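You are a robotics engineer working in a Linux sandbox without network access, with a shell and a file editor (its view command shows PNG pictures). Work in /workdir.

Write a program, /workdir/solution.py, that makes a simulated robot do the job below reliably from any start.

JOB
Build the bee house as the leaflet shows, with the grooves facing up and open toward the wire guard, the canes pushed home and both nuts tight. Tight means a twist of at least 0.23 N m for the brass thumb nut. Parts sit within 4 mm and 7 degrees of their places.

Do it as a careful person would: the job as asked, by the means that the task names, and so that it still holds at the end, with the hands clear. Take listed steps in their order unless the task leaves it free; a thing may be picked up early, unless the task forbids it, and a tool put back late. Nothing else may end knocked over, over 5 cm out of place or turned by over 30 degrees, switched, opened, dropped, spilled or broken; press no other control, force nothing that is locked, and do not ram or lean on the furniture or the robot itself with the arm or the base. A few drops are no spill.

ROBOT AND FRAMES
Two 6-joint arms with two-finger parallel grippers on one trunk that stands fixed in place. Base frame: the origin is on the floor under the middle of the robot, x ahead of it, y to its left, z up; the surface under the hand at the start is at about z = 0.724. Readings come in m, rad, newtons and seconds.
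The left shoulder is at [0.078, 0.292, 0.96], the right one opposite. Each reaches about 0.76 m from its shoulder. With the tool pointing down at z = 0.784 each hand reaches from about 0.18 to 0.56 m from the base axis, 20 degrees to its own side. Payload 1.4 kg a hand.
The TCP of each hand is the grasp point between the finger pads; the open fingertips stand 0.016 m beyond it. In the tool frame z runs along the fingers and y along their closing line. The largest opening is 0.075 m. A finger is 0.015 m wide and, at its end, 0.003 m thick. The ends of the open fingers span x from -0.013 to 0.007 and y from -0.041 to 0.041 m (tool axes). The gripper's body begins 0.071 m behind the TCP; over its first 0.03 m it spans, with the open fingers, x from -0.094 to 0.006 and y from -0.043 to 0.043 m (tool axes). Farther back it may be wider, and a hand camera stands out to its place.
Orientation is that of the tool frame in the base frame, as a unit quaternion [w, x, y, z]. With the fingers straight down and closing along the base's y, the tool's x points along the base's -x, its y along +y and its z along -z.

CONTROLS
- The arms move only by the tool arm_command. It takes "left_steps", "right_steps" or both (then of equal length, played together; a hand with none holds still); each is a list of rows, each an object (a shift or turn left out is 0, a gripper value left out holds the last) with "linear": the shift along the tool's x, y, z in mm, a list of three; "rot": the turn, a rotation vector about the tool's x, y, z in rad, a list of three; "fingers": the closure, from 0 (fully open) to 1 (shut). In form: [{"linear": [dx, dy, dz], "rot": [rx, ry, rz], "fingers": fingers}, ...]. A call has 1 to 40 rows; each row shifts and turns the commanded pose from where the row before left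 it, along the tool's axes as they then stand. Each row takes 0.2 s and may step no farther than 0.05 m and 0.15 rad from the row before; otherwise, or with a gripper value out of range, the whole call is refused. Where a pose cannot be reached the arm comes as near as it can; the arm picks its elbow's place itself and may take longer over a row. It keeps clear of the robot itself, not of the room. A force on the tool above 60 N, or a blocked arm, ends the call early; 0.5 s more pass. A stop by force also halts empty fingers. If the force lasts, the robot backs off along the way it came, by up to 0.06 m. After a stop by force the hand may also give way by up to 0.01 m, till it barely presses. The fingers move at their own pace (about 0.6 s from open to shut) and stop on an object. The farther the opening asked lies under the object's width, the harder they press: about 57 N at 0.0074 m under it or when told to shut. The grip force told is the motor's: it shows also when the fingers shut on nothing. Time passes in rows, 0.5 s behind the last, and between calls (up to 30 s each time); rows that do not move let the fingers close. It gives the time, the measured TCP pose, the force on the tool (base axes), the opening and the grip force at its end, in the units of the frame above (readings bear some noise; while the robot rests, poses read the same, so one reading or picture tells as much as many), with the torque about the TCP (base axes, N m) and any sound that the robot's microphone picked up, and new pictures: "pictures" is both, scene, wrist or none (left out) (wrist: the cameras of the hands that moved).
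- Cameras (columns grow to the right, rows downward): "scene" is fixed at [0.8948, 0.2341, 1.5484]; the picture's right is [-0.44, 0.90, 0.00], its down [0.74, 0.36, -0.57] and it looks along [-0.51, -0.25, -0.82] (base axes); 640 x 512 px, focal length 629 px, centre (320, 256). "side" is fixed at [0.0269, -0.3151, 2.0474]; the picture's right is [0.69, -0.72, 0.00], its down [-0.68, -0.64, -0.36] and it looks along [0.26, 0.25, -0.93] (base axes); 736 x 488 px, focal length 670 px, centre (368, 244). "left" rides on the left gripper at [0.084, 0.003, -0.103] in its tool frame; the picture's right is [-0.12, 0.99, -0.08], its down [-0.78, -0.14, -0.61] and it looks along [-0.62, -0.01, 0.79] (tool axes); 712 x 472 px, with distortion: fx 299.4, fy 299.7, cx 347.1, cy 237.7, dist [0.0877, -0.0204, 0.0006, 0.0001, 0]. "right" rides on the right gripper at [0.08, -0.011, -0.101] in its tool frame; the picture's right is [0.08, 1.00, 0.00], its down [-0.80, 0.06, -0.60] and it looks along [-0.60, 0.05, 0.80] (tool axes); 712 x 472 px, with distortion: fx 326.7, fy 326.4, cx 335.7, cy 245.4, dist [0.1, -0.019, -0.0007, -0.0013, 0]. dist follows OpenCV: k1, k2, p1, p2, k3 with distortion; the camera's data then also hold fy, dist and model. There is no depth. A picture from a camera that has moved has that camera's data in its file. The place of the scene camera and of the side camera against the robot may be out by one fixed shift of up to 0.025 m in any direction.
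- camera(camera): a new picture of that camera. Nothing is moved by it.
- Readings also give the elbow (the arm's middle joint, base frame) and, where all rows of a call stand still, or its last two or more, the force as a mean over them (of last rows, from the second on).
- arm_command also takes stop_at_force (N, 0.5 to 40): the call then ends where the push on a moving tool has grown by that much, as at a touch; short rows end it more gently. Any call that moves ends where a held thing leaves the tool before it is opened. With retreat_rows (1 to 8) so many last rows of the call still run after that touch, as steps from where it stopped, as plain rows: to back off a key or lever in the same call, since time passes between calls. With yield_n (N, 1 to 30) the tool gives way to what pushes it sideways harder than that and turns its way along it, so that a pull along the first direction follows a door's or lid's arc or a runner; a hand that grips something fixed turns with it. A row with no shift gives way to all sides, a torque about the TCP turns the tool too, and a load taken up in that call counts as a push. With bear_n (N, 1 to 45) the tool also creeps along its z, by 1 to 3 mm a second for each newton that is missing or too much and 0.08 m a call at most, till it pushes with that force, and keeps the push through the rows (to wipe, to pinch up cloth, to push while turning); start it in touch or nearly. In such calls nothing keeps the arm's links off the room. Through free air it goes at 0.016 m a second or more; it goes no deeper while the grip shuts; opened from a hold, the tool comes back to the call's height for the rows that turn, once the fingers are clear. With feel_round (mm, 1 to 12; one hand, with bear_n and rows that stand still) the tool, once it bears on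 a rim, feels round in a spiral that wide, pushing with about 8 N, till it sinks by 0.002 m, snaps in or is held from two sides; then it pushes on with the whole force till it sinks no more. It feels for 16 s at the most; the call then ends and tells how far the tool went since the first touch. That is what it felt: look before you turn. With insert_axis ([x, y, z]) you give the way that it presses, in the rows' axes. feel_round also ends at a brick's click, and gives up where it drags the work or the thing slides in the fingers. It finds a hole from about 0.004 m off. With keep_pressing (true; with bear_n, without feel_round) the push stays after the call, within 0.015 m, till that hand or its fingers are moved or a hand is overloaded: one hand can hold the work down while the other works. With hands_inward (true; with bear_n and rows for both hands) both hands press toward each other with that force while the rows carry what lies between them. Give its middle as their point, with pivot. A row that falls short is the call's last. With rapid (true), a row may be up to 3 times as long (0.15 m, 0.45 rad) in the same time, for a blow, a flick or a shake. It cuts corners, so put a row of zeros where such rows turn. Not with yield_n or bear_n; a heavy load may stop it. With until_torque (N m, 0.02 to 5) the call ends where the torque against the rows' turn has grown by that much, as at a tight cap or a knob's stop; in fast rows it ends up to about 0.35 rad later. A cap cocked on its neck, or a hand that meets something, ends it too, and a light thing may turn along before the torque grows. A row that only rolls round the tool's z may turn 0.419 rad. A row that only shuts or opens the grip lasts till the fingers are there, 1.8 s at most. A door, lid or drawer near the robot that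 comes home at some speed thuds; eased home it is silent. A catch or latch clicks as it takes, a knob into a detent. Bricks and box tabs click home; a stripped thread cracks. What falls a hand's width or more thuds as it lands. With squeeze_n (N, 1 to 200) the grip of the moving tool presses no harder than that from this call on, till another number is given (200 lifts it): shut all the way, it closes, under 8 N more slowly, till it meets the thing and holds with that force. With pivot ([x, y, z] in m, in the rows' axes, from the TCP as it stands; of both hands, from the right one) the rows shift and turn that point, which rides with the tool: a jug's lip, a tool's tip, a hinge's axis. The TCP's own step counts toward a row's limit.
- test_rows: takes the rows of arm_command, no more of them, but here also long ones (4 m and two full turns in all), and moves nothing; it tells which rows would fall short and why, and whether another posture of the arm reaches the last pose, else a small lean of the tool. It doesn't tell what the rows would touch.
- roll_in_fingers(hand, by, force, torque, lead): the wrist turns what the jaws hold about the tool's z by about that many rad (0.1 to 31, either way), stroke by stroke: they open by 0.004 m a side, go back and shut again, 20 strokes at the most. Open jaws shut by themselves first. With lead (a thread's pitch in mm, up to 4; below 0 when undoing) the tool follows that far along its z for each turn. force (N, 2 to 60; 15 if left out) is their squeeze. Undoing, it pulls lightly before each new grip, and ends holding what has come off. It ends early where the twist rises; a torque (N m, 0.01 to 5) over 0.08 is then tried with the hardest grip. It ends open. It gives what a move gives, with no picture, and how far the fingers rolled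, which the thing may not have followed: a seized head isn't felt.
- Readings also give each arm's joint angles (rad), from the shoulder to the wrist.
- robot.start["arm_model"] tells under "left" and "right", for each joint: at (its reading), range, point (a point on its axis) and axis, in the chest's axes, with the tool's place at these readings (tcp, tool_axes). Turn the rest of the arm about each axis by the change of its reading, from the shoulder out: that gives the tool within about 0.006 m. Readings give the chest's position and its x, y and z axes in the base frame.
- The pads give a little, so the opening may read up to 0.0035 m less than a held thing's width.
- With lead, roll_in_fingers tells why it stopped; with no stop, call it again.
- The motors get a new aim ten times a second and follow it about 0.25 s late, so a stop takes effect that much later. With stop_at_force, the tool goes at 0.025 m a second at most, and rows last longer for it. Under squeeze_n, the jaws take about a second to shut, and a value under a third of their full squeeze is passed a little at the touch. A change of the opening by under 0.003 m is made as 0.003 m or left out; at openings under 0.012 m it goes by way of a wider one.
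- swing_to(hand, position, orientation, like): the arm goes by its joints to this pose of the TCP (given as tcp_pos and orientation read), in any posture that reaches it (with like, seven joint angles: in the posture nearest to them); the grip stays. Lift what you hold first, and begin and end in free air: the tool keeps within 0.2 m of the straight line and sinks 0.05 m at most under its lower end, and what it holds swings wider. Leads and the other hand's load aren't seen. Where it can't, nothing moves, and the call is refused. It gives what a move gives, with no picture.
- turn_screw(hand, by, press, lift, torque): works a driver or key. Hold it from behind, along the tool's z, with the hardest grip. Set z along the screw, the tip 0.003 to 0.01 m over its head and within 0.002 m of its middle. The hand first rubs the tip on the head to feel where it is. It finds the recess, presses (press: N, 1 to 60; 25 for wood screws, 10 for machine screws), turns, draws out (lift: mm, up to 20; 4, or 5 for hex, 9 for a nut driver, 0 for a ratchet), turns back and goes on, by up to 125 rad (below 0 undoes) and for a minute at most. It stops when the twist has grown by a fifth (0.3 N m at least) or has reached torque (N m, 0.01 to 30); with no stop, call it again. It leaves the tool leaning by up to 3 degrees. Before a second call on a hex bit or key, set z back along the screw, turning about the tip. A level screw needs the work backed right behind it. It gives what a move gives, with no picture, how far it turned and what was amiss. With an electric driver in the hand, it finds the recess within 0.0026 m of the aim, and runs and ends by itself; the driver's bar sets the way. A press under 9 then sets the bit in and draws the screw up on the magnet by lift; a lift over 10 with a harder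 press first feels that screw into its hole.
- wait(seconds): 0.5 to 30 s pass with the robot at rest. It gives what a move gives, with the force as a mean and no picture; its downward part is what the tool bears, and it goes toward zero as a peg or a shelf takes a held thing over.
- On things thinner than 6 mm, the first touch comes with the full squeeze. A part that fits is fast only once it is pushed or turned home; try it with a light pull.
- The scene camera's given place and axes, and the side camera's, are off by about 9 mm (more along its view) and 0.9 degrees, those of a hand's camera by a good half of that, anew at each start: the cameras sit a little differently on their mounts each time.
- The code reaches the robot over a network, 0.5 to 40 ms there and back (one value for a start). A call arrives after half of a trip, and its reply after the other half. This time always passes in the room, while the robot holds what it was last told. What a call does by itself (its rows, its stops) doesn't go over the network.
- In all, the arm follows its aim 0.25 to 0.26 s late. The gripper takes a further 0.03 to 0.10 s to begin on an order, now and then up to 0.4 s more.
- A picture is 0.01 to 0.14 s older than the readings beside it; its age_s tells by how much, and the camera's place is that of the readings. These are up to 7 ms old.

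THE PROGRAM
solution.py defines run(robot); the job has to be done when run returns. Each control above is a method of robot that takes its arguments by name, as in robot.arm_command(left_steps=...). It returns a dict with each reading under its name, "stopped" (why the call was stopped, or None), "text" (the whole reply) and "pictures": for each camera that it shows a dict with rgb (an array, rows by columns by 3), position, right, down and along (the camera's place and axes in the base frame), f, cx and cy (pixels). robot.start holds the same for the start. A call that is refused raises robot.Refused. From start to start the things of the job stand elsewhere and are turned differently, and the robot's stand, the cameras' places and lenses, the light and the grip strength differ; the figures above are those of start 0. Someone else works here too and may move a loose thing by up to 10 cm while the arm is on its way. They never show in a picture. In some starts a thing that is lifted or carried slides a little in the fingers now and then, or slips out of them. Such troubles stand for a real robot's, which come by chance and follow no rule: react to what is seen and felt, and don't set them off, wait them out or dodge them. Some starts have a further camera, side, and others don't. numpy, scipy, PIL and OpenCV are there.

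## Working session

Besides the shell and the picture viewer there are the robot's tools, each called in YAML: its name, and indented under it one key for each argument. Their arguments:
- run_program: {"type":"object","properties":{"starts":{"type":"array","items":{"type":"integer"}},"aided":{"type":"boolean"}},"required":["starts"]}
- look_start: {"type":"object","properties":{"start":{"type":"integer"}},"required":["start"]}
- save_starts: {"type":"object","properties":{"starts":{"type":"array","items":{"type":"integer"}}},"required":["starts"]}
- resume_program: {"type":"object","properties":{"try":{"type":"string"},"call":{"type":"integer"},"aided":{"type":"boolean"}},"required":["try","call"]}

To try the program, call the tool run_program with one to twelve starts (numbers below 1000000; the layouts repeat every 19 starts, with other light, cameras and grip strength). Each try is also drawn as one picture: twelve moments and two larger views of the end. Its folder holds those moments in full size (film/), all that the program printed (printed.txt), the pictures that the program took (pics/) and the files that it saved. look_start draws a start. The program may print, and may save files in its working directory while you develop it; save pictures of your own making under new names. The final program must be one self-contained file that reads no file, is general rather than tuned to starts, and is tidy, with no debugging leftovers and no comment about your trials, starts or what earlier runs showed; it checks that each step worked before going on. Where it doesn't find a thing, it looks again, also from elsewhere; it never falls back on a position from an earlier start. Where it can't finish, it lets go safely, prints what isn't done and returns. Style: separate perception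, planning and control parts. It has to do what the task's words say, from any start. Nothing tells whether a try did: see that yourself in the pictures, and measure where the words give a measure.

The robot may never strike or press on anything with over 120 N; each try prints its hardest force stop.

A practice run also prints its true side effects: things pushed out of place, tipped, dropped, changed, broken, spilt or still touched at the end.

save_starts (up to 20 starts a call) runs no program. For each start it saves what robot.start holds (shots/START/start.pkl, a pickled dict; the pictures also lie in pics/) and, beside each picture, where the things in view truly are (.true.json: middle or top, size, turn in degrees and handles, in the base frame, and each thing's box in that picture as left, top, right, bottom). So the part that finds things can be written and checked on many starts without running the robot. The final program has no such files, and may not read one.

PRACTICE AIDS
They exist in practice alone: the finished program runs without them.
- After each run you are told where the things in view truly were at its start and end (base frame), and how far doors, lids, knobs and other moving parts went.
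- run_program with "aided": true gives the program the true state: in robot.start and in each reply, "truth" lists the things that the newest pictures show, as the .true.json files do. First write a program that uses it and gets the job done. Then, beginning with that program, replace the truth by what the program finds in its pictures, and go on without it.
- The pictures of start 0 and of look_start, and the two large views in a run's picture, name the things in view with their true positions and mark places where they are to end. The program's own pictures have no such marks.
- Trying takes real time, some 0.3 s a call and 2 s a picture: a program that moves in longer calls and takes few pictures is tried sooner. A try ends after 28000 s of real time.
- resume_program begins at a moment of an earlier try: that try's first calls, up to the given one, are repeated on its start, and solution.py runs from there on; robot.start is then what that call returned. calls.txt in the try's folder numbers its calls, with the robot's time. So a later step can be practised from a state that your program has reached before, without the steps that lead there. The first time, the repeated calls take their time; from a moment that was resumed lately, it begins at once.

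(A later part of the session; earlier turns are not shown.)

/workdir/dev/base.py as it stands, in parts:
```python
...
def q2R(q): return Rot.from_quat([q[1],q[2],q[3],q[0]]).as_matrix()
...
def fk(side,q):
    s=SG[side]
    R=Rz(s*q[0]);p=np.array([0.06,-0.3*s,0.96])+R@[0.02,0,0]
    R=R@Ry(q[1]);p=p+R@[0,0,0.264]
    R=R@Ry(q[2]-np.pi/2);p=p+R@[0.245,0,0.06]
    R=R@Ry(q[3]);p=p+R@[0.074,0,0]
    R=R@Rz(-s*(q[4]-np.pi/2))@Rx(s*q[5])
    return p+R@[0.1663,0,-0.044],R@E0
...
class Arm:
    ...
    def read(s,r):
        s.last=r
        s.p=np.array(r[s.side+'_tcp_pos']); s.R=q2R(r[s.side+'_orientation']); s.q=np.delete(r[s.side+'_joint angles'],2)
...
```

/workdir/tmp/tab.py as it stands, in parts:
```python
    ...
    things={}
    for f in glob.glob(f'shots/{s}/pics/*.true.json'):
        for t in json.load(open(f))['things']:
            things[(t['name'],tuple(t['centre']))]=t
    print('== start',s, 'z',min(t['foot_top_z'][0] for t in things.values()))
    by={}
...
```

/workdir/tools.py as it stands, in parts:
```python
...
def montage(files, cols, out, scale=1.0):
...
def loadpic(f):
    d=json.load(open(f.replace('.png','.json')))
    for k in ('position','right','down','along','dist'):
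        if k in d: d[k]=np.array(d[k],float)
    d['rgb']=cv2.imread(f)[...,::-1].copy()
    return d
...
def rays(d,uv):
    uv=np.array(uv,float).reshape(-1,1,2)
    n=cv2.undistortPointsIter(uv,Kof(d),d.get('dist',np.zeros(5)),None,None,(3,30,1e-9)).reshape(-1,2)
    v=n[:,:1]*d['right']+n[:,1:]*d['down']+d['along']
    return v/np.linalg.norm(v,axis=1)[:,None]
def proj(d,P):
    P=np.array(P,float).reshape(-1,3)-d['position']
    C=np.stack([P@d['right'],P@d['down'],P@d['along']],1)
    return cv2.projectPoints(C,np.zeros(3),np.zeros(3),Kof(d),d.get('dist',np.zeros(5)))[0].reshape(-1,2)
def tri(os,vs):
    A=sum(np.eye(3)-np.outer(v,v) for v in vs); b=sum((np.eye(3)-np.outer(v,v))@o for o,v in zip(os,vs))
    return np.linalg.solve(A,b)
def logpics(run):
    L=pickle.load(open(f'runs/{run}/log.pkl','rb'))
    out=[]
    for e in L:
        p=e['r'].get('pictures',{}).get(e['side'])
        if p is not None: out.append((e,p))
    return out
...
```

View /workdir/tmp/a.png

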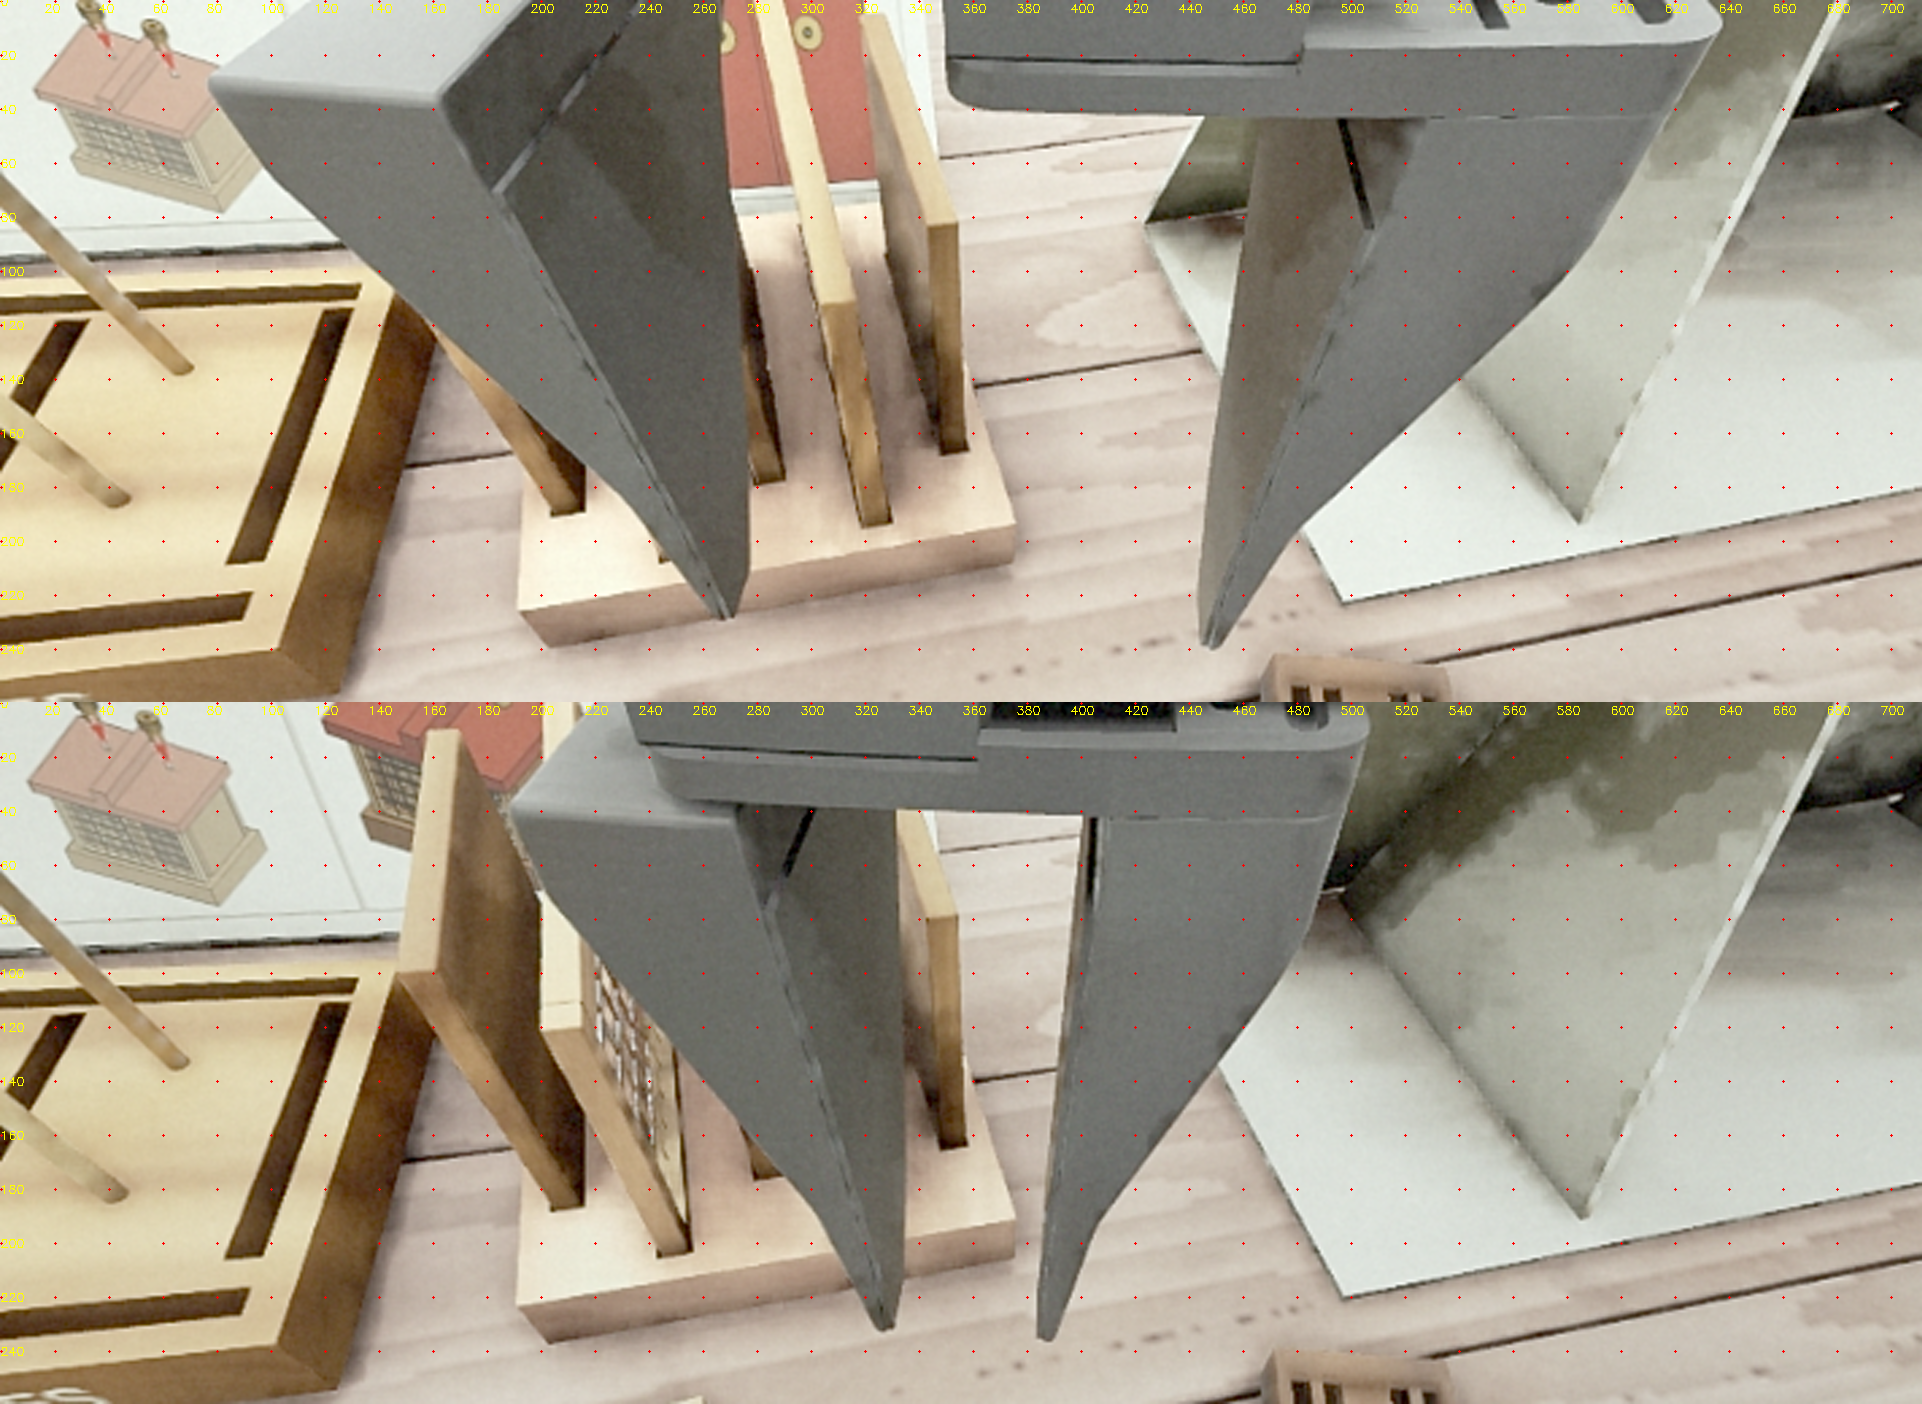

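```bash
cd /workdir; cat > tmp/f2.py <<'E'
from tools import *
exec(open('dev/base.py').read())
L=logpics('006_start0')
def ray(i,d):
    e,p=L[i];r=e['r'];R=q2R(r['right_orientation']);t=np.array(r['right_tcp_pos'])
    uv=np.array([711,471])-(np.array(d)/2.7-0.5)
    return R.T@(p['position']-t)*1000,R.T@rays(p,uv)[0]
for name,sg,a,b in [('outer top',1,(209,88),(511,106)),('inner top',1,(440,105),(737,122)),('inner kink',1,(495,193),(765,205)),('outer kink',1,(277,180),(547,192)),('kink2',1,(620,497),(820,513)),('tip',1,(725,617),(886,628)),('far pad',1,(748,578),(902,590)),
 ('tip',-1,(1211,648),(1046,638)),('kink2',-1,(1300,527),(1098,522)),('outer kink',-1,(1580,260),(1298,255)),('plate out',-1,(1720,30),(1368,30)),('plate in',-1,(950,95),(660,85)),('inner kink',-1,(1370,228),(1095,205))]:
    o1,v1=ray(0,a);o2,v2=ray(4,b)
    print(name,sg,tri([o1-[0,sg*37.45,0],o2-[0,sg*11.6,0]],[v1,v2]).round(1))
for d in [(718,0),(735,250),(748,480)]:
    o,v=ray(0,d);print('far edge',(o+v*(37.45-o[1])/v[1]).round(1))
E
./py tmp/f2.py
```

```text
outer top 1 [ -0.5  29.8 -62.5]
inner top 1 [ -0.1   9.7 -62.8]
inner kink 1 [ -1.2   9.4 -54.8]
outer kink 1 [ -2.7  31.5 -53.6]
kink2 1 [  2.9  10.3 -16.9]
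tip 1 [-1.1  6.  13.8]
far pad 1 [-10.    4.9  15. ]
tip -1 [-0.1  3.4 12.5]
kink2 -1 [  0.8  -2.6 -16.2]
outer kink -1 [ -2.5 -19.3 -51.4]
plate out -1 [ -2.5 -19.6 -70.1]
plate in -1 [ -2.7  39.9 -64.7]
inner kink -1 [ -2.    0.9 -55.4]
far edge [-46.8  37.4 -55.3]
far edge [-30.4  37.4 -32.3]
far edge [-12.   37.4  -6.9]
```

```bash
cd /workdir; cat > tmp/t.py <<'E'
from tools import *
exec(open('dev/base.py').read())
L=logpics('006_start0')
e,p=L[3]
print({k:v for k,v in e['r'].items() if k not in('pictures','truth')})
print({k:v for k,v in p.items() if k!='rgb'})
for s in range(0,19):
    r=pickle.load(open(f'shots/{s}/start.pkl','rb'))
    print(s,r['left_tcp_pos'],r['left_joint angles'],r['right_tcp_pos'],r['right_joint angles'],[(k,v['rgb'].shape[:2]) for k,v in r['pictures'].items() if k in('left','right')])
E
./py tmp/t.py; ./py fitkin.py 005_start0 | head -24
```

```text
{'stopped': None, 'clock': 71.7, 'left_tcp_pos': [0.2486, 0.4813, 0.9802], 'left_orientation': [-0.003, 0.0, 1.0, 0.004], 'left_force': [0.5, -0.8, -0.3], 'left_mean force': [-1.04, -0.45, -0.54], 'left_wrist_torque': [0.04, 0.01, -0.03], 'left_width': 0.0749, 'left_grasp_force': 0.0, 'left_joint angles': [-0.656, 0.086, 0.0, 1.737, 1.319, 1.58, -0.656], 'left_elbow': [0.0941, 0.3262, 1.2231], 'right_tcp_pos': [0.3297, -0.2799, 0.8392], 'right_orientation': [-0.001, 0.174, 0.985, 0.001], 'right_force': [0.8, 1.3, 0.2], 'right_mean force': [-0.06, -0.07, -0.36], 'right_wrist_torque': [0.0, 0.01, -0.01], 'right_width': 0.03, 'right_grasp_force': 0.2, 'right_joint angles': [0.016, 0.295, 0.0, 2.072, 0.775, 1.569, 0.365], 'right_elbow': [0.1571, -0.2979, 1.213], "right joints allow a turn about the tool's z of": [1.745, -2.618], 'chest position': [-0.0001, -0.0, 0.96], 'chest axes': [[1.0, 0.0,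 0.0], [0.0, 1.0, 0.0], [0.0, 0.0, 1.0]]}
{'position': array([ 0.2508, -0.2617,  0.9402]), 'right': array([0.2669, 0.9637, 0.0031]), 'down': array([ 0.7693, -0.215 ,  0.6016]), 'along': array([ 0.5805, -0.1582, -0.7988]), 'f': 326.7, 'cx': 335.7, 'cy': 245.4, 'fy': 326.4, 'dist': array([ 0.1   , -0.019 , -0.0007, -0.0013,  0.    ]), 'model': 'radial', 'age_s': 0.03}
0 [0.2725, 0.1916, 1.0213] [0.394, 0.033, 0.0, 1.627, 1.48, 1.562, 0.394] [0.3234, -0.0839, 0.9486] [0.611, 0.396, 0.0, 1.471, 1.265, 1.566, 0.611] [('right', (472, 712)), ('left', (472, 712))]
1 [0.3239, 0.5261, 0.9389] [-0.63, 0.424, 0.0, 1.471, 1.237, 1.581, -0.628] [0.3655, -0.1482, 0.9375] [0.408, 0.431, 0.0, 1.466, 1.246, 1.567, 0.41] [('right', (472, 712)), ('left', (472, 712))]
2 [0.3108, 0.2446, 1.0225] [0.187, 0.117, 0.0, 1.531, 1.492, 1.574, 0.188] [0.2642, -0.0636, 1.0063] [0.757, 0.279, 0.0, 1.403, 1.459, 1.564, 0.756] [('right', (472, 712)), ('left', (472, 712))]
3 [0.3456, 0.1943, 0.9497] [0.311, 0.279, 0.0, 1.627, 1.227, 1.573, 0.311] [0.3161, -0.1065, 0.9493] [0.574, 0.332, 0.0, 1.559, 1.253, 1.574, 0.571] [('right', (472, 712)), ('left', (472, 712))]
4 [0.3401, 0.5071, 0.9469] [-0.564, 0.433, 0.0, 1.428, 1.272, 1.581, -0.56] [0.2497, -0.472, 1.0108] [-0.632, 0.066, 0.0, 1.635, 1.431, 1.58, -0.627] [('right', (472, 712)), ('left', (472, 712))]
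5 [0.2625, 0.345, 1.0015] [-0.178, -0.079, 0.0, 1.815, 1.407, 1.574, -0.185] [0.3128, -0.3632, 0.9362] [-0.208, 0.134, 0.0, 1.857, 1.152, 1.576, -0.206] [('right', (472, 712)), ('left', (472, 712))]
6 [0.3524, 0.2596, 0.939] [0.124, 0.267, 0.0, 1.684, 1.194, 1.58, 0.127] [0.3025, -0.395, 0.9892] [-0.312, 0.106, 0.0, 1.676, 1.351, 1.585, -0.311] [('right', (472, 712)), ('left', (472, 712))]
7 [0.2763, 0.2853, 0.9929] [0.061, -0.052, 0.0, 1.822, 1.361, 1.578, 0.063] [0.3007, -0.3952, 0.9443] [-0.318, 0.115, 0.0, 1.847, 1.178, 1.578, -0.321] [('right', (472, 712)), ('left', (472, 712))]
8 [0.2606, 0.4672, 0.9999] [-0.595, 0.086, 0.0, 1.656, 1.391, 1.581, -0.592] [0.2966, -0.1537, 0.9729] [0.478, 0.169, 0.0, 1.67, 1.302, 1.567, 0.48] [('right', (472, 712)), ('left', (472, 712))]
9 [0.2584, 0.0852, 0.9903] [0.723, 0.195, 0.0, 1.571, 1.374, 1.564, 0.721] [0.3147, -0.1089, 0.9655] [0.567, 0.318, 0.0, 1.515, 1.311, 1.566, 0.565] [('right', (472, 712)), ('left', (472, 712))]
10 [0.2938, 0.1574, 1.0093] [0.473, 0.157, 0.0, 1.541, 1.442, 1.566, 0.471] [0.3161, -0.1078, 0.9425] [0.571, 0.33, 0.0, 1.588, 1.222, 1.574, 0.569] [('right', (472, 712)), ('left', (472, 712))]
11 [0.3535, 0.1759, 0.9427] [0.351, 0.342, 0.0, 1.573, 1.227, 1.566, 0.353] [0.3133, -0.1153, 0.9758] [0.557, 0.297, 0.0, 1.499, 1.344, 1.573, 0.553] [('right', (472, 712)), ('left', (472, 712))]
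12 [0.335, 0.2063, 0.9724] [0.286, 0.246, 0.0, 1.581, 1.33, 1.574, 0.288] [0.2857, -0.4285, 0.9866] [-0.44, 0.094, 0.0, 1.7, 1.339, 1.58, -0.436] [('right', (472, 712)), ('left', (472, 712))]
13 [0.3293, 0.2191, 0.9436] [0.253, 0.201, 0.0, 1.747, 1.189, 1.571, 0.253] [0.2848, -0.4285, 0.9699] [-0.44, 0.093, 0.0, 1.768, 1.272, 1.583, -0.438] [('right', (472, 712)), ('left', (472, 712))]
14 [0.2958, 0.2616, 0.9741] [0.138, 0.044, 0.0, 1.806, 1.297, 1.574, 0.14] [0.2927, -0.4129, 0.9828] [-0.382, 0.098, 0.0, 1.712, 1.328, 1.581, -0.382] [('right', (472, 712)), ('left', (472, 712))]
15 [0.3043, 0.1356, 0.9951] [0.515, 0.236, 0.0, 1.503, 1.41, 1.566, 0.517] [0.3149, -0.1096, 0.9485] [0.565, 0.319, 0.0, 1.58, 1.241, 1.569, 0.565] [('right', (472, 712)), ('left', (472, 712))]
16 [0.3611, 0.1588, 0.9461] [0.386, 0.394, 0.0, 1.485, 1.262, 1.566, 0.387] [0.314, -0.1106, 0.9733] [0.564, 0.311, 0.0, 1.492, 1.339, 1.564, 0.562] [('right', (472, 712)), ('left', (472, 712))]
17 [0.3128, 0.1129, 0.9481] [0.56, 0.307, 0.0, 1.597, 1.237, 1.566, 0.557] [0.3545, -0.1732, 0.9476] [0.358, 0.347, 0.0, 1.545, 1.25, 1.567, 0.358] [('right', (472, 712)), ('left', (472, 712))]
18 [0.3094, 0.1255, 0.9967] [0.536, 0.272, 0.0, 1.45, 1.422, 1.567, 0.538] [0.3222, -0.0839, 0.941] [0.613, 0.401, 0.0, 1.496, 1.243, 1.566, 0.611] [('right', (472, 712)), ('left', (472, 712))]
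left mount spread [0.1917 0.1654 0.2193] [ 0.084   0.0032 -0.1031]
right mount spread [0.1677 0.1905 0.1764] [ 0.0802 -0.0098 -0.1011]
== (0, 0, 0, 0) rms [2.24 0.93 0.64 0.57 0.89 0.46] med [0.56 0.67 0.44 0.38 0.76 0.34]
[-0.0085  0.0682 -0.02   -0.0738 -0.0072  0.0251  0.0039]
[[  4.8  15.3  -6.3  39.8 -24.5  23.9]
 [ -5.8   3.3  -0.   -5.8  -6.9 -10. ]]
[[-20.   12.4  -4.1  84.6   9.4  35.2]
 [  7.4  -5.3  -1.8   0.5   0.3   4.5]]
== (1, 0, 0, 0) rms [2.28 0.8  0.58 0.47 0.44 0.47] med [0.52 0.49 0.37 0.36 0.22 0.37]
[-0.009   0.0672 -0.0202 -0.0731 -0.008   0.0258  0.0009]
[[  6.4   5.7  -7.   35.9 -24.9  25.5]
 [ -5.5   2.8   2.   -6.9  -6.6  -9.7]
 [  0.    0.4   1.6  10.4  15.5   0.1]]
[[-18.6  -0.7  -8.6  84.3  10.1  37. ]
 [  7.6  -5.2   0.8  -1.1   0.2   4.5]
 [  0.    0.8   1.9  16.2  28.4   0.1]]
== (1, 1, 0, 0) rms [2.08 0.69 0.51 0.48 0.43 0.33] med [0.51 0.43 0.32 0.3  0.23 0.22]
[-0.0093  0.0678 -0.0195 -0.0734 -0.0076  0.0268  0.001 ]
[[  3.9   6.4  -7.3  35.7 -25.1  23.9]
 [ -5.2   2.9   1.2  -6.   -6.8  -9.8]
 [  0.    0.5   1.4  10.6  12.    0.1]
 [ -1.8  -0.9  -1.5  -0.4  -0.6  -1.4]]
[[-16.8  -0.3  -7.1  85.4  10.4  37.7]
 [  7.2  -4.9  -0.1  -1.2   0.4   4.7]
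```

```bash
cd /workdir; cat > tmp/t.py <<'E'
from tools import *
ims=[]
res=0.0036
for s in range(19):
    z=min(t['foot_top_z'][0] for f in glob.glob(f'shots/{s}/pics/*.true.json') for t in json.load(open(f))['things'])
    ys,xs=np.meshgrid(np.arange(0.7,-1.0,-res),np.arange(1.0,0.0,-res))
    X=np.stack([xs,ys,0*xs+z],-1)
    out=np.zeros(xs.shape+(3,),np.uint8)
    for c in ('side','scene'):
        f=f'shots/{s}/pics/000_{c}.png'
        if not glob.glob(f): continue
        p=loadpic(f);uv=proj(p,X).reshape(xs.shape+(2,)).astype(np.float32)
        o=cv2.remap(p['rgb'][...,::-1],uv,None,cv2.INTER_LINEAR);m=o.sum(2)>0
        out[m]=o[m]
    for y in np.arange(-0.9,0.61,0.1):
        for x in np.arange(0.1,0.91,0.1):
            cv2.circle(out,(int((0.7-y)/res),int((1-x)/res)),2 if abs(x-.5)<.01 and abs(y*2-round(y*2))<.01 else 1,(255,0,255),-1)
    cv2.putText(out,str(s),(5,20),0,0.7,(0,255,255),2)
    ims.append(out)
montage(ims,4,'tmp/a.png')
E
./py tmp/t.py
```

```text
(no output)
```

View /workdir/tmp/a.png

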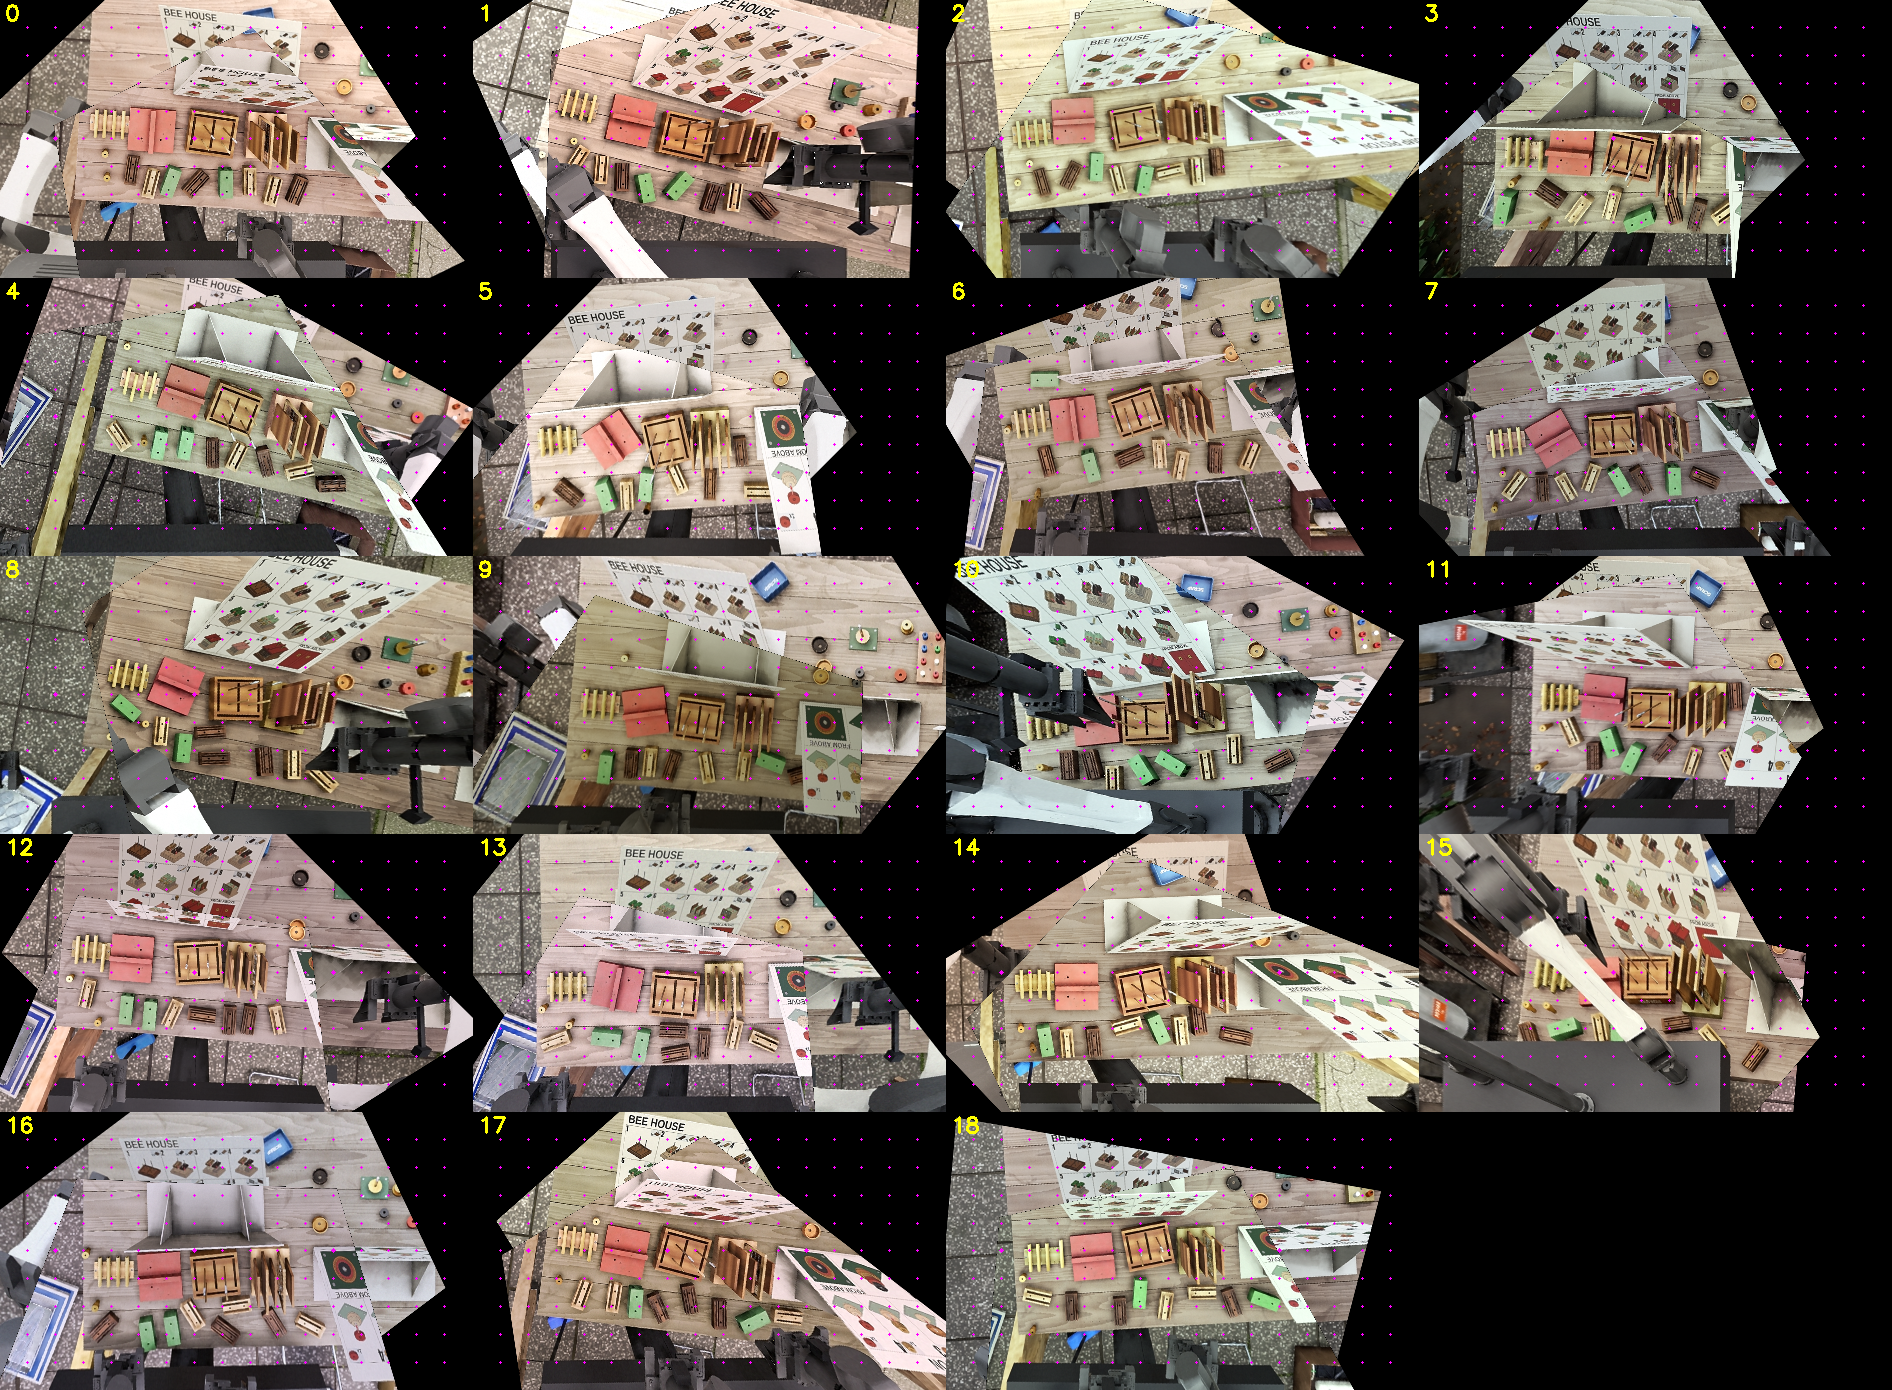

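```bash
cd /workdir; ls runs/006_start0/pics | head -20; head -5 runs/006_start0/calls.txt | cut -c1-300; tail -4 runs/006_start0/calls.txt | cut -c1-300; df -h /workdir | tail -1; free -g; du -sh runs
mkdir -p src
cat > src/10_geometry.py <<'E'
"""Builds the bee house of the leaflet with two arms and their wrist cameras.

Lengths are in millimetres, poses are 4 x 4 matrices in the base frame, joint
angles are in radians and all other angles in degrees.
"""
import itertools
from functools import cached_property

import cv2
import numpy as np
from scipy import ndimage, sparse
from scipy.spatial import ConvexHull
from scipy.spatial.transform import Rotation


# =============================================================================
# Geometry: poses and the kinematics of the arms
# =============================================================================

X, Y, Z = np.eye(3)
DOWN = np.diag([-1.0, 1.0, -1.0, 1.0])


def rigid(rotation, position):
    rotation, position = np.asarray(rotation, float), np.asarray(position, float)
    result = np.zeros(np.broadcast_shapes(rotation.shape[:-2], position.shape[:-1]) + (4, 4))
    result[..., :3, :3], result[..., :3, 3], result[..., 3, 3] = rotation, position, 1.0
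    return result


def shift(x=0.0, y=0.0, z=0.0):
    return rigid(np.eye(3), np.stack(np.broadcast_arrays(x, y, z), -1))


def spin(axis, radians):
    """Rotation about the x (0), y (1) or z (2) axis."""
    result = np.zeros(np.shape(radians) + (4, 4))
    i, j = (axis + 1) % 3, (axis + 2) % 3
    result[..., axis, axis] = result[..., 3, 3] = 1.0
    result[..., i, i] = result[..., j, j] = np.cos(radians)
    result[..., j, i], result[..., i, j] = np.sin(radians), -np.sin(radians)
    return result


def pose(x=0.0, y=0.0, z=0.0, yaw=0.0, tilt=0.0, lean=0.0):
    """A pose that is turned about z, leans about its x and has its nose tilted up."""
    return shift(x, y, z) @ spin(2, np.radians(yaw)) @ spin(0, np.radians(lean)) @ spin(1, -np.radians(tilt))


def coordinates(frame):
    """The six arguments of pose() that give this pose."""
    yaw = np.arctan2(-frame[..., 0, 1], frame[..., 1, 1])
    tilt = np.arctan2(frame[..., 2, 0], frame[..., 2, 2])
    lean = np.arcsin(np.clip(frame[..., 2, 1], -1, 1))
    return np.concatenate([frame[..., :3, 3], np.degrees(np.stack([yaw, tilt, lean], -1))], -1)


def inverse(frame):
    back = np.swapaxes(frame[..., :3, :3], -1, -2)
    return rigid(back, -(back @ frame[..., :3, 3:])[..., 0])


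def rotate(frame, vectors):
    return np.asarray(vectors, float) @ np.swapaxes(frame[..., :3, :3], -1, -2)


def transform(frame, points):
    points = np.asarray(points, float)
    origin = frame[..., :3, 3] if points.ndim == 1 else frame[..., None, :3, 3]
    return rotate(frame, points) + origin


def twist(step):
    """The pose given by a shift and a rotation vector."""
    return rigid(Rotation.from_rotvec(step[..., 3:]).as_matrix(), step[..., :3])


def untwist(frame):
    return np.concatenate([frame[..., :3, 3], Rotation.from_matrix(frame[..., :3, :3]).as_rotvec()], -1)


def norm(vectors):
    return np.linalg.norm(vectors, axis=-1)


def unit(vectors):
    return vectors / np.maximum(norm(vectors), 1e-9)[..., None]


def dot(a, b):
    return np.sum(a * b, axis=-1)


def wrap(degrees):
    return (degrees + 180.0) % 360.0 - 180.0


class Kinematics:
    """One arm: what its joint readings mean, and where its tool truly is for them."""

    LOW = np.array([-2.583, -1.535, 0.035, -1.535, 0.035, -2.059])
    HIGH = np.array([3.019, 2.059, 3.054, 1.535, 3.106, 2.059])
    UPPER_ARM, FOREARM, WRIST, HAND = 264.0, (245.0, 60.0), 74.0, (166.3, -44.0)
    TOOL_AXES = spin(1, np.pi / 2)
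    # The errors: joint offsets, joint sag per N m, shift of the shoulder, camera shift and turn.
    USUAL = np.r_[np.zeros(6), 0, 0.0007, 0.0015, 0.013, 0.018, 0, np.zeros(9)]
    SPREAD = np.r_[0.02, 0.015, 0.015, 0.06, 0.03, 0.03, 1e-6, 0.001, 0.001, 0.006, 0.01, 1e-6,
                   3, 3, 3, 4, 4, 4, 0.006, 0.006, 0.006]

    def __init__(self, side):
        self.sign = 1 if side == "right" else -1
        self.base = np.array([60.0, -300.0 * self.sign, 960.0])
        self.errors = self.USUAL.copy()
        self.bracket = np.eye(4)

    def links(self, joints):
        """The frames of the six joints and of the tool."""
        q, sign = np.moveaxis(joints, -1, 0), self.sign
        steps = [shift(*self.base) @ spin(2, sign * q[0]),
                 shift(20) @ spin(1, q[1]),
                 shift(z=self.UPPER_ARM) @ spin(1, q[2] - np.pi / 2),
                 shift(self.FOREARM[0], 0, self.FOREARM[1]) @ spin(1, q[3]),
                 shift(self.WRIST) @ spin(2, sign * (np.pi / 2 - q[4])),
                 spin(0, sign * q[5]),
                 shift(self.HAND[0], 0, self.HAND[1]) @ self.TOOL_AXES]
        return list(itertools.accumulate(steps, np.matmul))

    def nominal_tool(self, joints):
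        return self.links(joints)[-1]

    def nominal_joints(self, tool):
        """Joint angles for a tool pose, with the elbow up; not a number where it is too far."""
        wrist = transform(tool, [-self.HAND[1], 0, -self.HAND[0]]) - self.base
        azimuth = np.arctan2(wrist[..., 1], wrist[..., 0])
        local = spin(2, -azimuth) @ tool
        sweep = np.arcsin(np.clip(local[..., 1, 2], -1, 1))
        pitch = np.arctan2(-local[..., 2, 2], local[..., 0, 2])
        reach = norm(wrist[..., :2]) - 20 - self.WRIST * np.cos(pitch)
        height = wrist[..., 2] + self.WRIST * np.sin(pitch)
        upper, fore = self.UPPER_ARM, np.hypot(*self.FOREARM)
        with np.errstate(invalid="ignore"):
            bend = np.arccos((reach ** 2 + height ** 2 - upper ** 2 - fore ** 2) / (2 * upper * fore))
        shoulder = np.arctan2(reach, height) - np.arctan2(fore * np.sin(bend), upper + fore * np.cos(bend))
        elbow = bend + np.arctan2(self.FOREARM[1], self.FOREARM[0])
        rest = spin(2, -sweep) @ spin(1, -pitch) @ local @ self.TOOL_AXES.T
        roll = np.arctan2(rest[..., 2, 1], rest[..., 1, 1])
        return np.stack([self.sign * azimuth, shoulder, elbow, pitch - shoulder - elbow + np.pi / 2,
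                         np.pi / 2 - self.sign * sweep, self.sign * roll], -1)

    def gravity(self, joints):
        """The torque of the arm's weight at each joint (N m)."""
        links = self.links(joints)
        masses = [(1, 1.47, (0, 0, 132)), (2, 0.98, (122, 0, 30)), (3, 0.47, (37, 0, 0)), (5, 1.0, (50, 0, -3))]
        axes = [(2, self.sign), (1, 1), (1, 1), (1, 1), (2, -self.sign), (0, self.sign)]
        torques = []
        for joint, (axis, sign) in enumerate(axes):
            lever = sum(mass * (transform(links[link], centre) - links[joint][..., :3, 3])
                        for link, mass, centre in masses if link >= joint)
            torques.append(sign * dot(links[joint][..., :3, axis], np.cross(lever, -0.00981 * Z)))
        return np.stack(torques, -1)

    def joint_error(self, joints, errors):
        return errors[..., :6] + errors[..., 6:12] * self.gravity(joints)

    def tool(self, joints, errors=None):
        errors = self.errors if errors is None else errors
        return rigid(np.eye(3), errors[..., 12:15]) @ self.nominal_tool(joints + self.joint_error(joints, errors))

    def mount(self, errors=None):
        """The camera's pose in the tool frame."""
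        errors = self.errors if errors is None else errors
        return rigid(np.eye(3), errors[..., 15:18]) @ self.bracket @ twist(errors[..., 15:] * [0, 0, 0, 1, 1, 1])

    def joints(self, tool):
        """The joint readings at which the tool truly has this pose."""
        true = self.nominal_joints(shift(*-self.errors[12:15]) @ tool)
        return true - self.joint_error(true - self.errors[:6], self.errors)

    def margin(self, joints):
        """The least distance of any joint from its limit or of the elbow from straight (rad)."""
        room = np.minimum(joints - self.LOW, self.HIGH - joints).min(-1)
        return np.nan_to_num(np.minimum(room, 0.5 * (joints[..., 2] - 0.45)), nan=-1.0)
E
cat > tmp/t.py <<'E'
exec(open('dev/base.py').read())
g={};exec(open('src/10_geometry.py').read(),g)
for side in ('left','right'):
    K=g['Kinematics'](side);q=np.array([[0.3,0.4,1.5,1.0,1.3,0.5],[-0.3,0.1,1.9,0.7,1.8,-1.5]])
    T=K.nominal_tool(q);print(T[0],fk(side,q[0]));print(K.nominal_joints(T)-q);K.errors[:6]=0.05;print(K.joints(K.tool(q))-q,K.gravity(q))
print(g['coordinates'](g['pose'](1,2,3,140,30,-10)),(g['pose'](0,0,0,140,30,-10)@g['DOWN'])[:3,:3]-tool(140,30,-10))
P=[(230,-240,950,-50,15),(235,-270,930,0,0),(380,-170,930,-10,0),(330,-170,920,60,20),(270,-70,930,0,-5),(400,-60,930,10,20),(350,-100,920,-45,25),(400,-170,930,0,30)]
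Q=[(280,120,930,0,-5),(400,150,930,-10,10),(270,300,930,0,-5),(330,330,930,50,10),(440,340,930,0,5),(400,330,920,-60,25),(330,380,930,0,30),(480,300,930,0,25)]
for side,L in (('right',P),('left',Q)):
    K=g['Kinematics'](side)
    for p in L:
        q=K.joints(g['pose'](*p)@g['DOWN']);print(side,p,q.round(2),K.margin(q).round(2))
E
./py tmp/t.py
```

```text
000_left.json
000_left.png
000_right.json
000_right.png
000_scene.json
000_scene.png
000_side.json
000_side.png
091_right.json
091_right.png
091_scene.json
091_scene.png
093_right.json
093_right.png
093_scene.json
093_scene.png
095_right.json
095_right.png
095_scene.json
095_scene.png
1 2.2 s arm_command
2 3.5 s arm_command
3 4.2 s arm_command
4 5.0 s arm_command
5 5.7 s arm_command
101 85.8 s arm_command
102 86.5 s arm_command
103 87.2 s arm_command
104 88.2 s arm_command
/dev/vda        252G  2.0G   80G   3% /
               total        used        free      shared  buff/cache   available
Mem:               3           0           3           0           0           3
Swap:              0           0           0
215M	runs
[[ -0.9799  -0.1412   0.1412 414.6193]
 [ -0.1804   0.9288  -0.3237 122.4623]
 [ -0.0854  -0.3426  -0.9356 949.5358]
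 [  0.       0.       0.       1.    ]] (array([0.4146, 0.1225, 0.9495]), array([[-0.9799, -0.1412,  0.1412],
       [-0.1804,  0.9288, -0.3237],
       [-0.0854, -0.3426, -0.9356]]))
[[ 0.1287 -0.2885  0.398  -0.1419  0.0329  0.1286]
 [-0.2678 -0.0287 -0.025   0.0125 -0.12   -0.243 ]]
[[ 0.1424 -0.2784  0.3564 -0.1072  0.0128  0.1451]
 [-0.2691 -0.0543 -0.0153  0.0066 -0.0814 -0.2642]] [[-0.      8.34    5.1278  0.3016  0.1406 -0.0101]
 [-0.      6.1653  5.3418  0.5826 -0.1266  0.013 ]]
[[  -0.9799    0.1412    0.1412  414.6193]
 [   0.1804    0.9288    0.3237 -122.4623]
 [  -0.0854    0.3426   -0.9356  949.5358]
 [   0.        0.        0.        1.    ]] (array([ 0.4146, -0.1225,  0.9495]), array([[-0.9799,  0.1412,  0.1412],
       [ 0.1804,  0.9288,  0.3237],
       [-0.0854,  0.3426, -0.9356]]))
[[ 0.1287 -0.2885  0.398  -0.1419  0.0329  0.1286]
 [-0.2678 -0.0287 -0.025   0.0125 -0.12   -0.243 ]]
[[ 0.1424 -0.2784  0.3564 -0.1072  0.0128  0.1451]
 [-0.2691 -0.0543 -0.0153  0.0066 -0.0814 -0.2642]] [[ 0.      8.34    5.1278  0.3016  0.1406 -0.0101]
 [ 0.      6.1653  5.3418  0.5826 -0.1266  0.013 ]]
[  1.   2.   3. 140.  30. -10.] [[0. 0. 0.]
 [0. 0. 0.]
 [0. 0. 0.]]
right (230, -240, 950, -50, 15) [ 0.83 -0.38  2.31  1.24  1.83  1.71] 0.3
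right (235, -270, 930, 0, 0) [ 0.23 -0.55  2.41  1.27  1.57  0.23] 0.26
right (380, -170, 930, -10, 0) [0.46 0.15 1.85 1.13 1.57 0.64] 0.41
right (330, -170, 920, 60, 20) [ 0.2  -0.19  2.34  0.74  1.31 -0.82] 0.71
right (270, -70, 930, 0, -5) [0.9  0.11 1.89 1.19 1.5  0.9 ] 0.34
right (400, -60, 930, 10, 20) [0.74 0.18 1.93 0.72 1.76 0.54] 0.74
right (350, -100, 920, -45, 25) [0.92 0.36 1.76 1.07 2.01 1.72] 0.34
right (400, -170, 930, 0, 30) [ 0.54 -0.11  2.34  0.44  1.83  0.48] 0.72
left (280, 120, 930, 0, -5) [ 0.76 -0.    2.01  1.19  1.51  0.75] 0.34
left (400, 150, 930, -10, 10) [0.47 0.09 1.96 0.91 1.62 0.29] 0.63
left (270, 300, 930, 0, -5) [-0.   -0.32  2.27  1.27  1.57 -0.  ] 0.26
left (330, 330, 930, 50, 10) [ 0.11 -0.18  2.22  0.99  1.72  0.98] 0.54
left (440, 340, 930, 0, 5) [-0.12  0.19  1.82  1.03  1.56 -0.12] 0.51
left (400, 330, 920, -60, 25) [-0.41  0.2   1.98  0.9   1.13 -1.45] 0.61
left (330, 380, 930, 0, 30) [-0.49 -0.5   2.6   0.55  1.33 -0.44] 0.46
left (480, 300, 930, 0, 25) [-0.    0.09  2.09  0.51  1.57 -0.  ] 0.82
```

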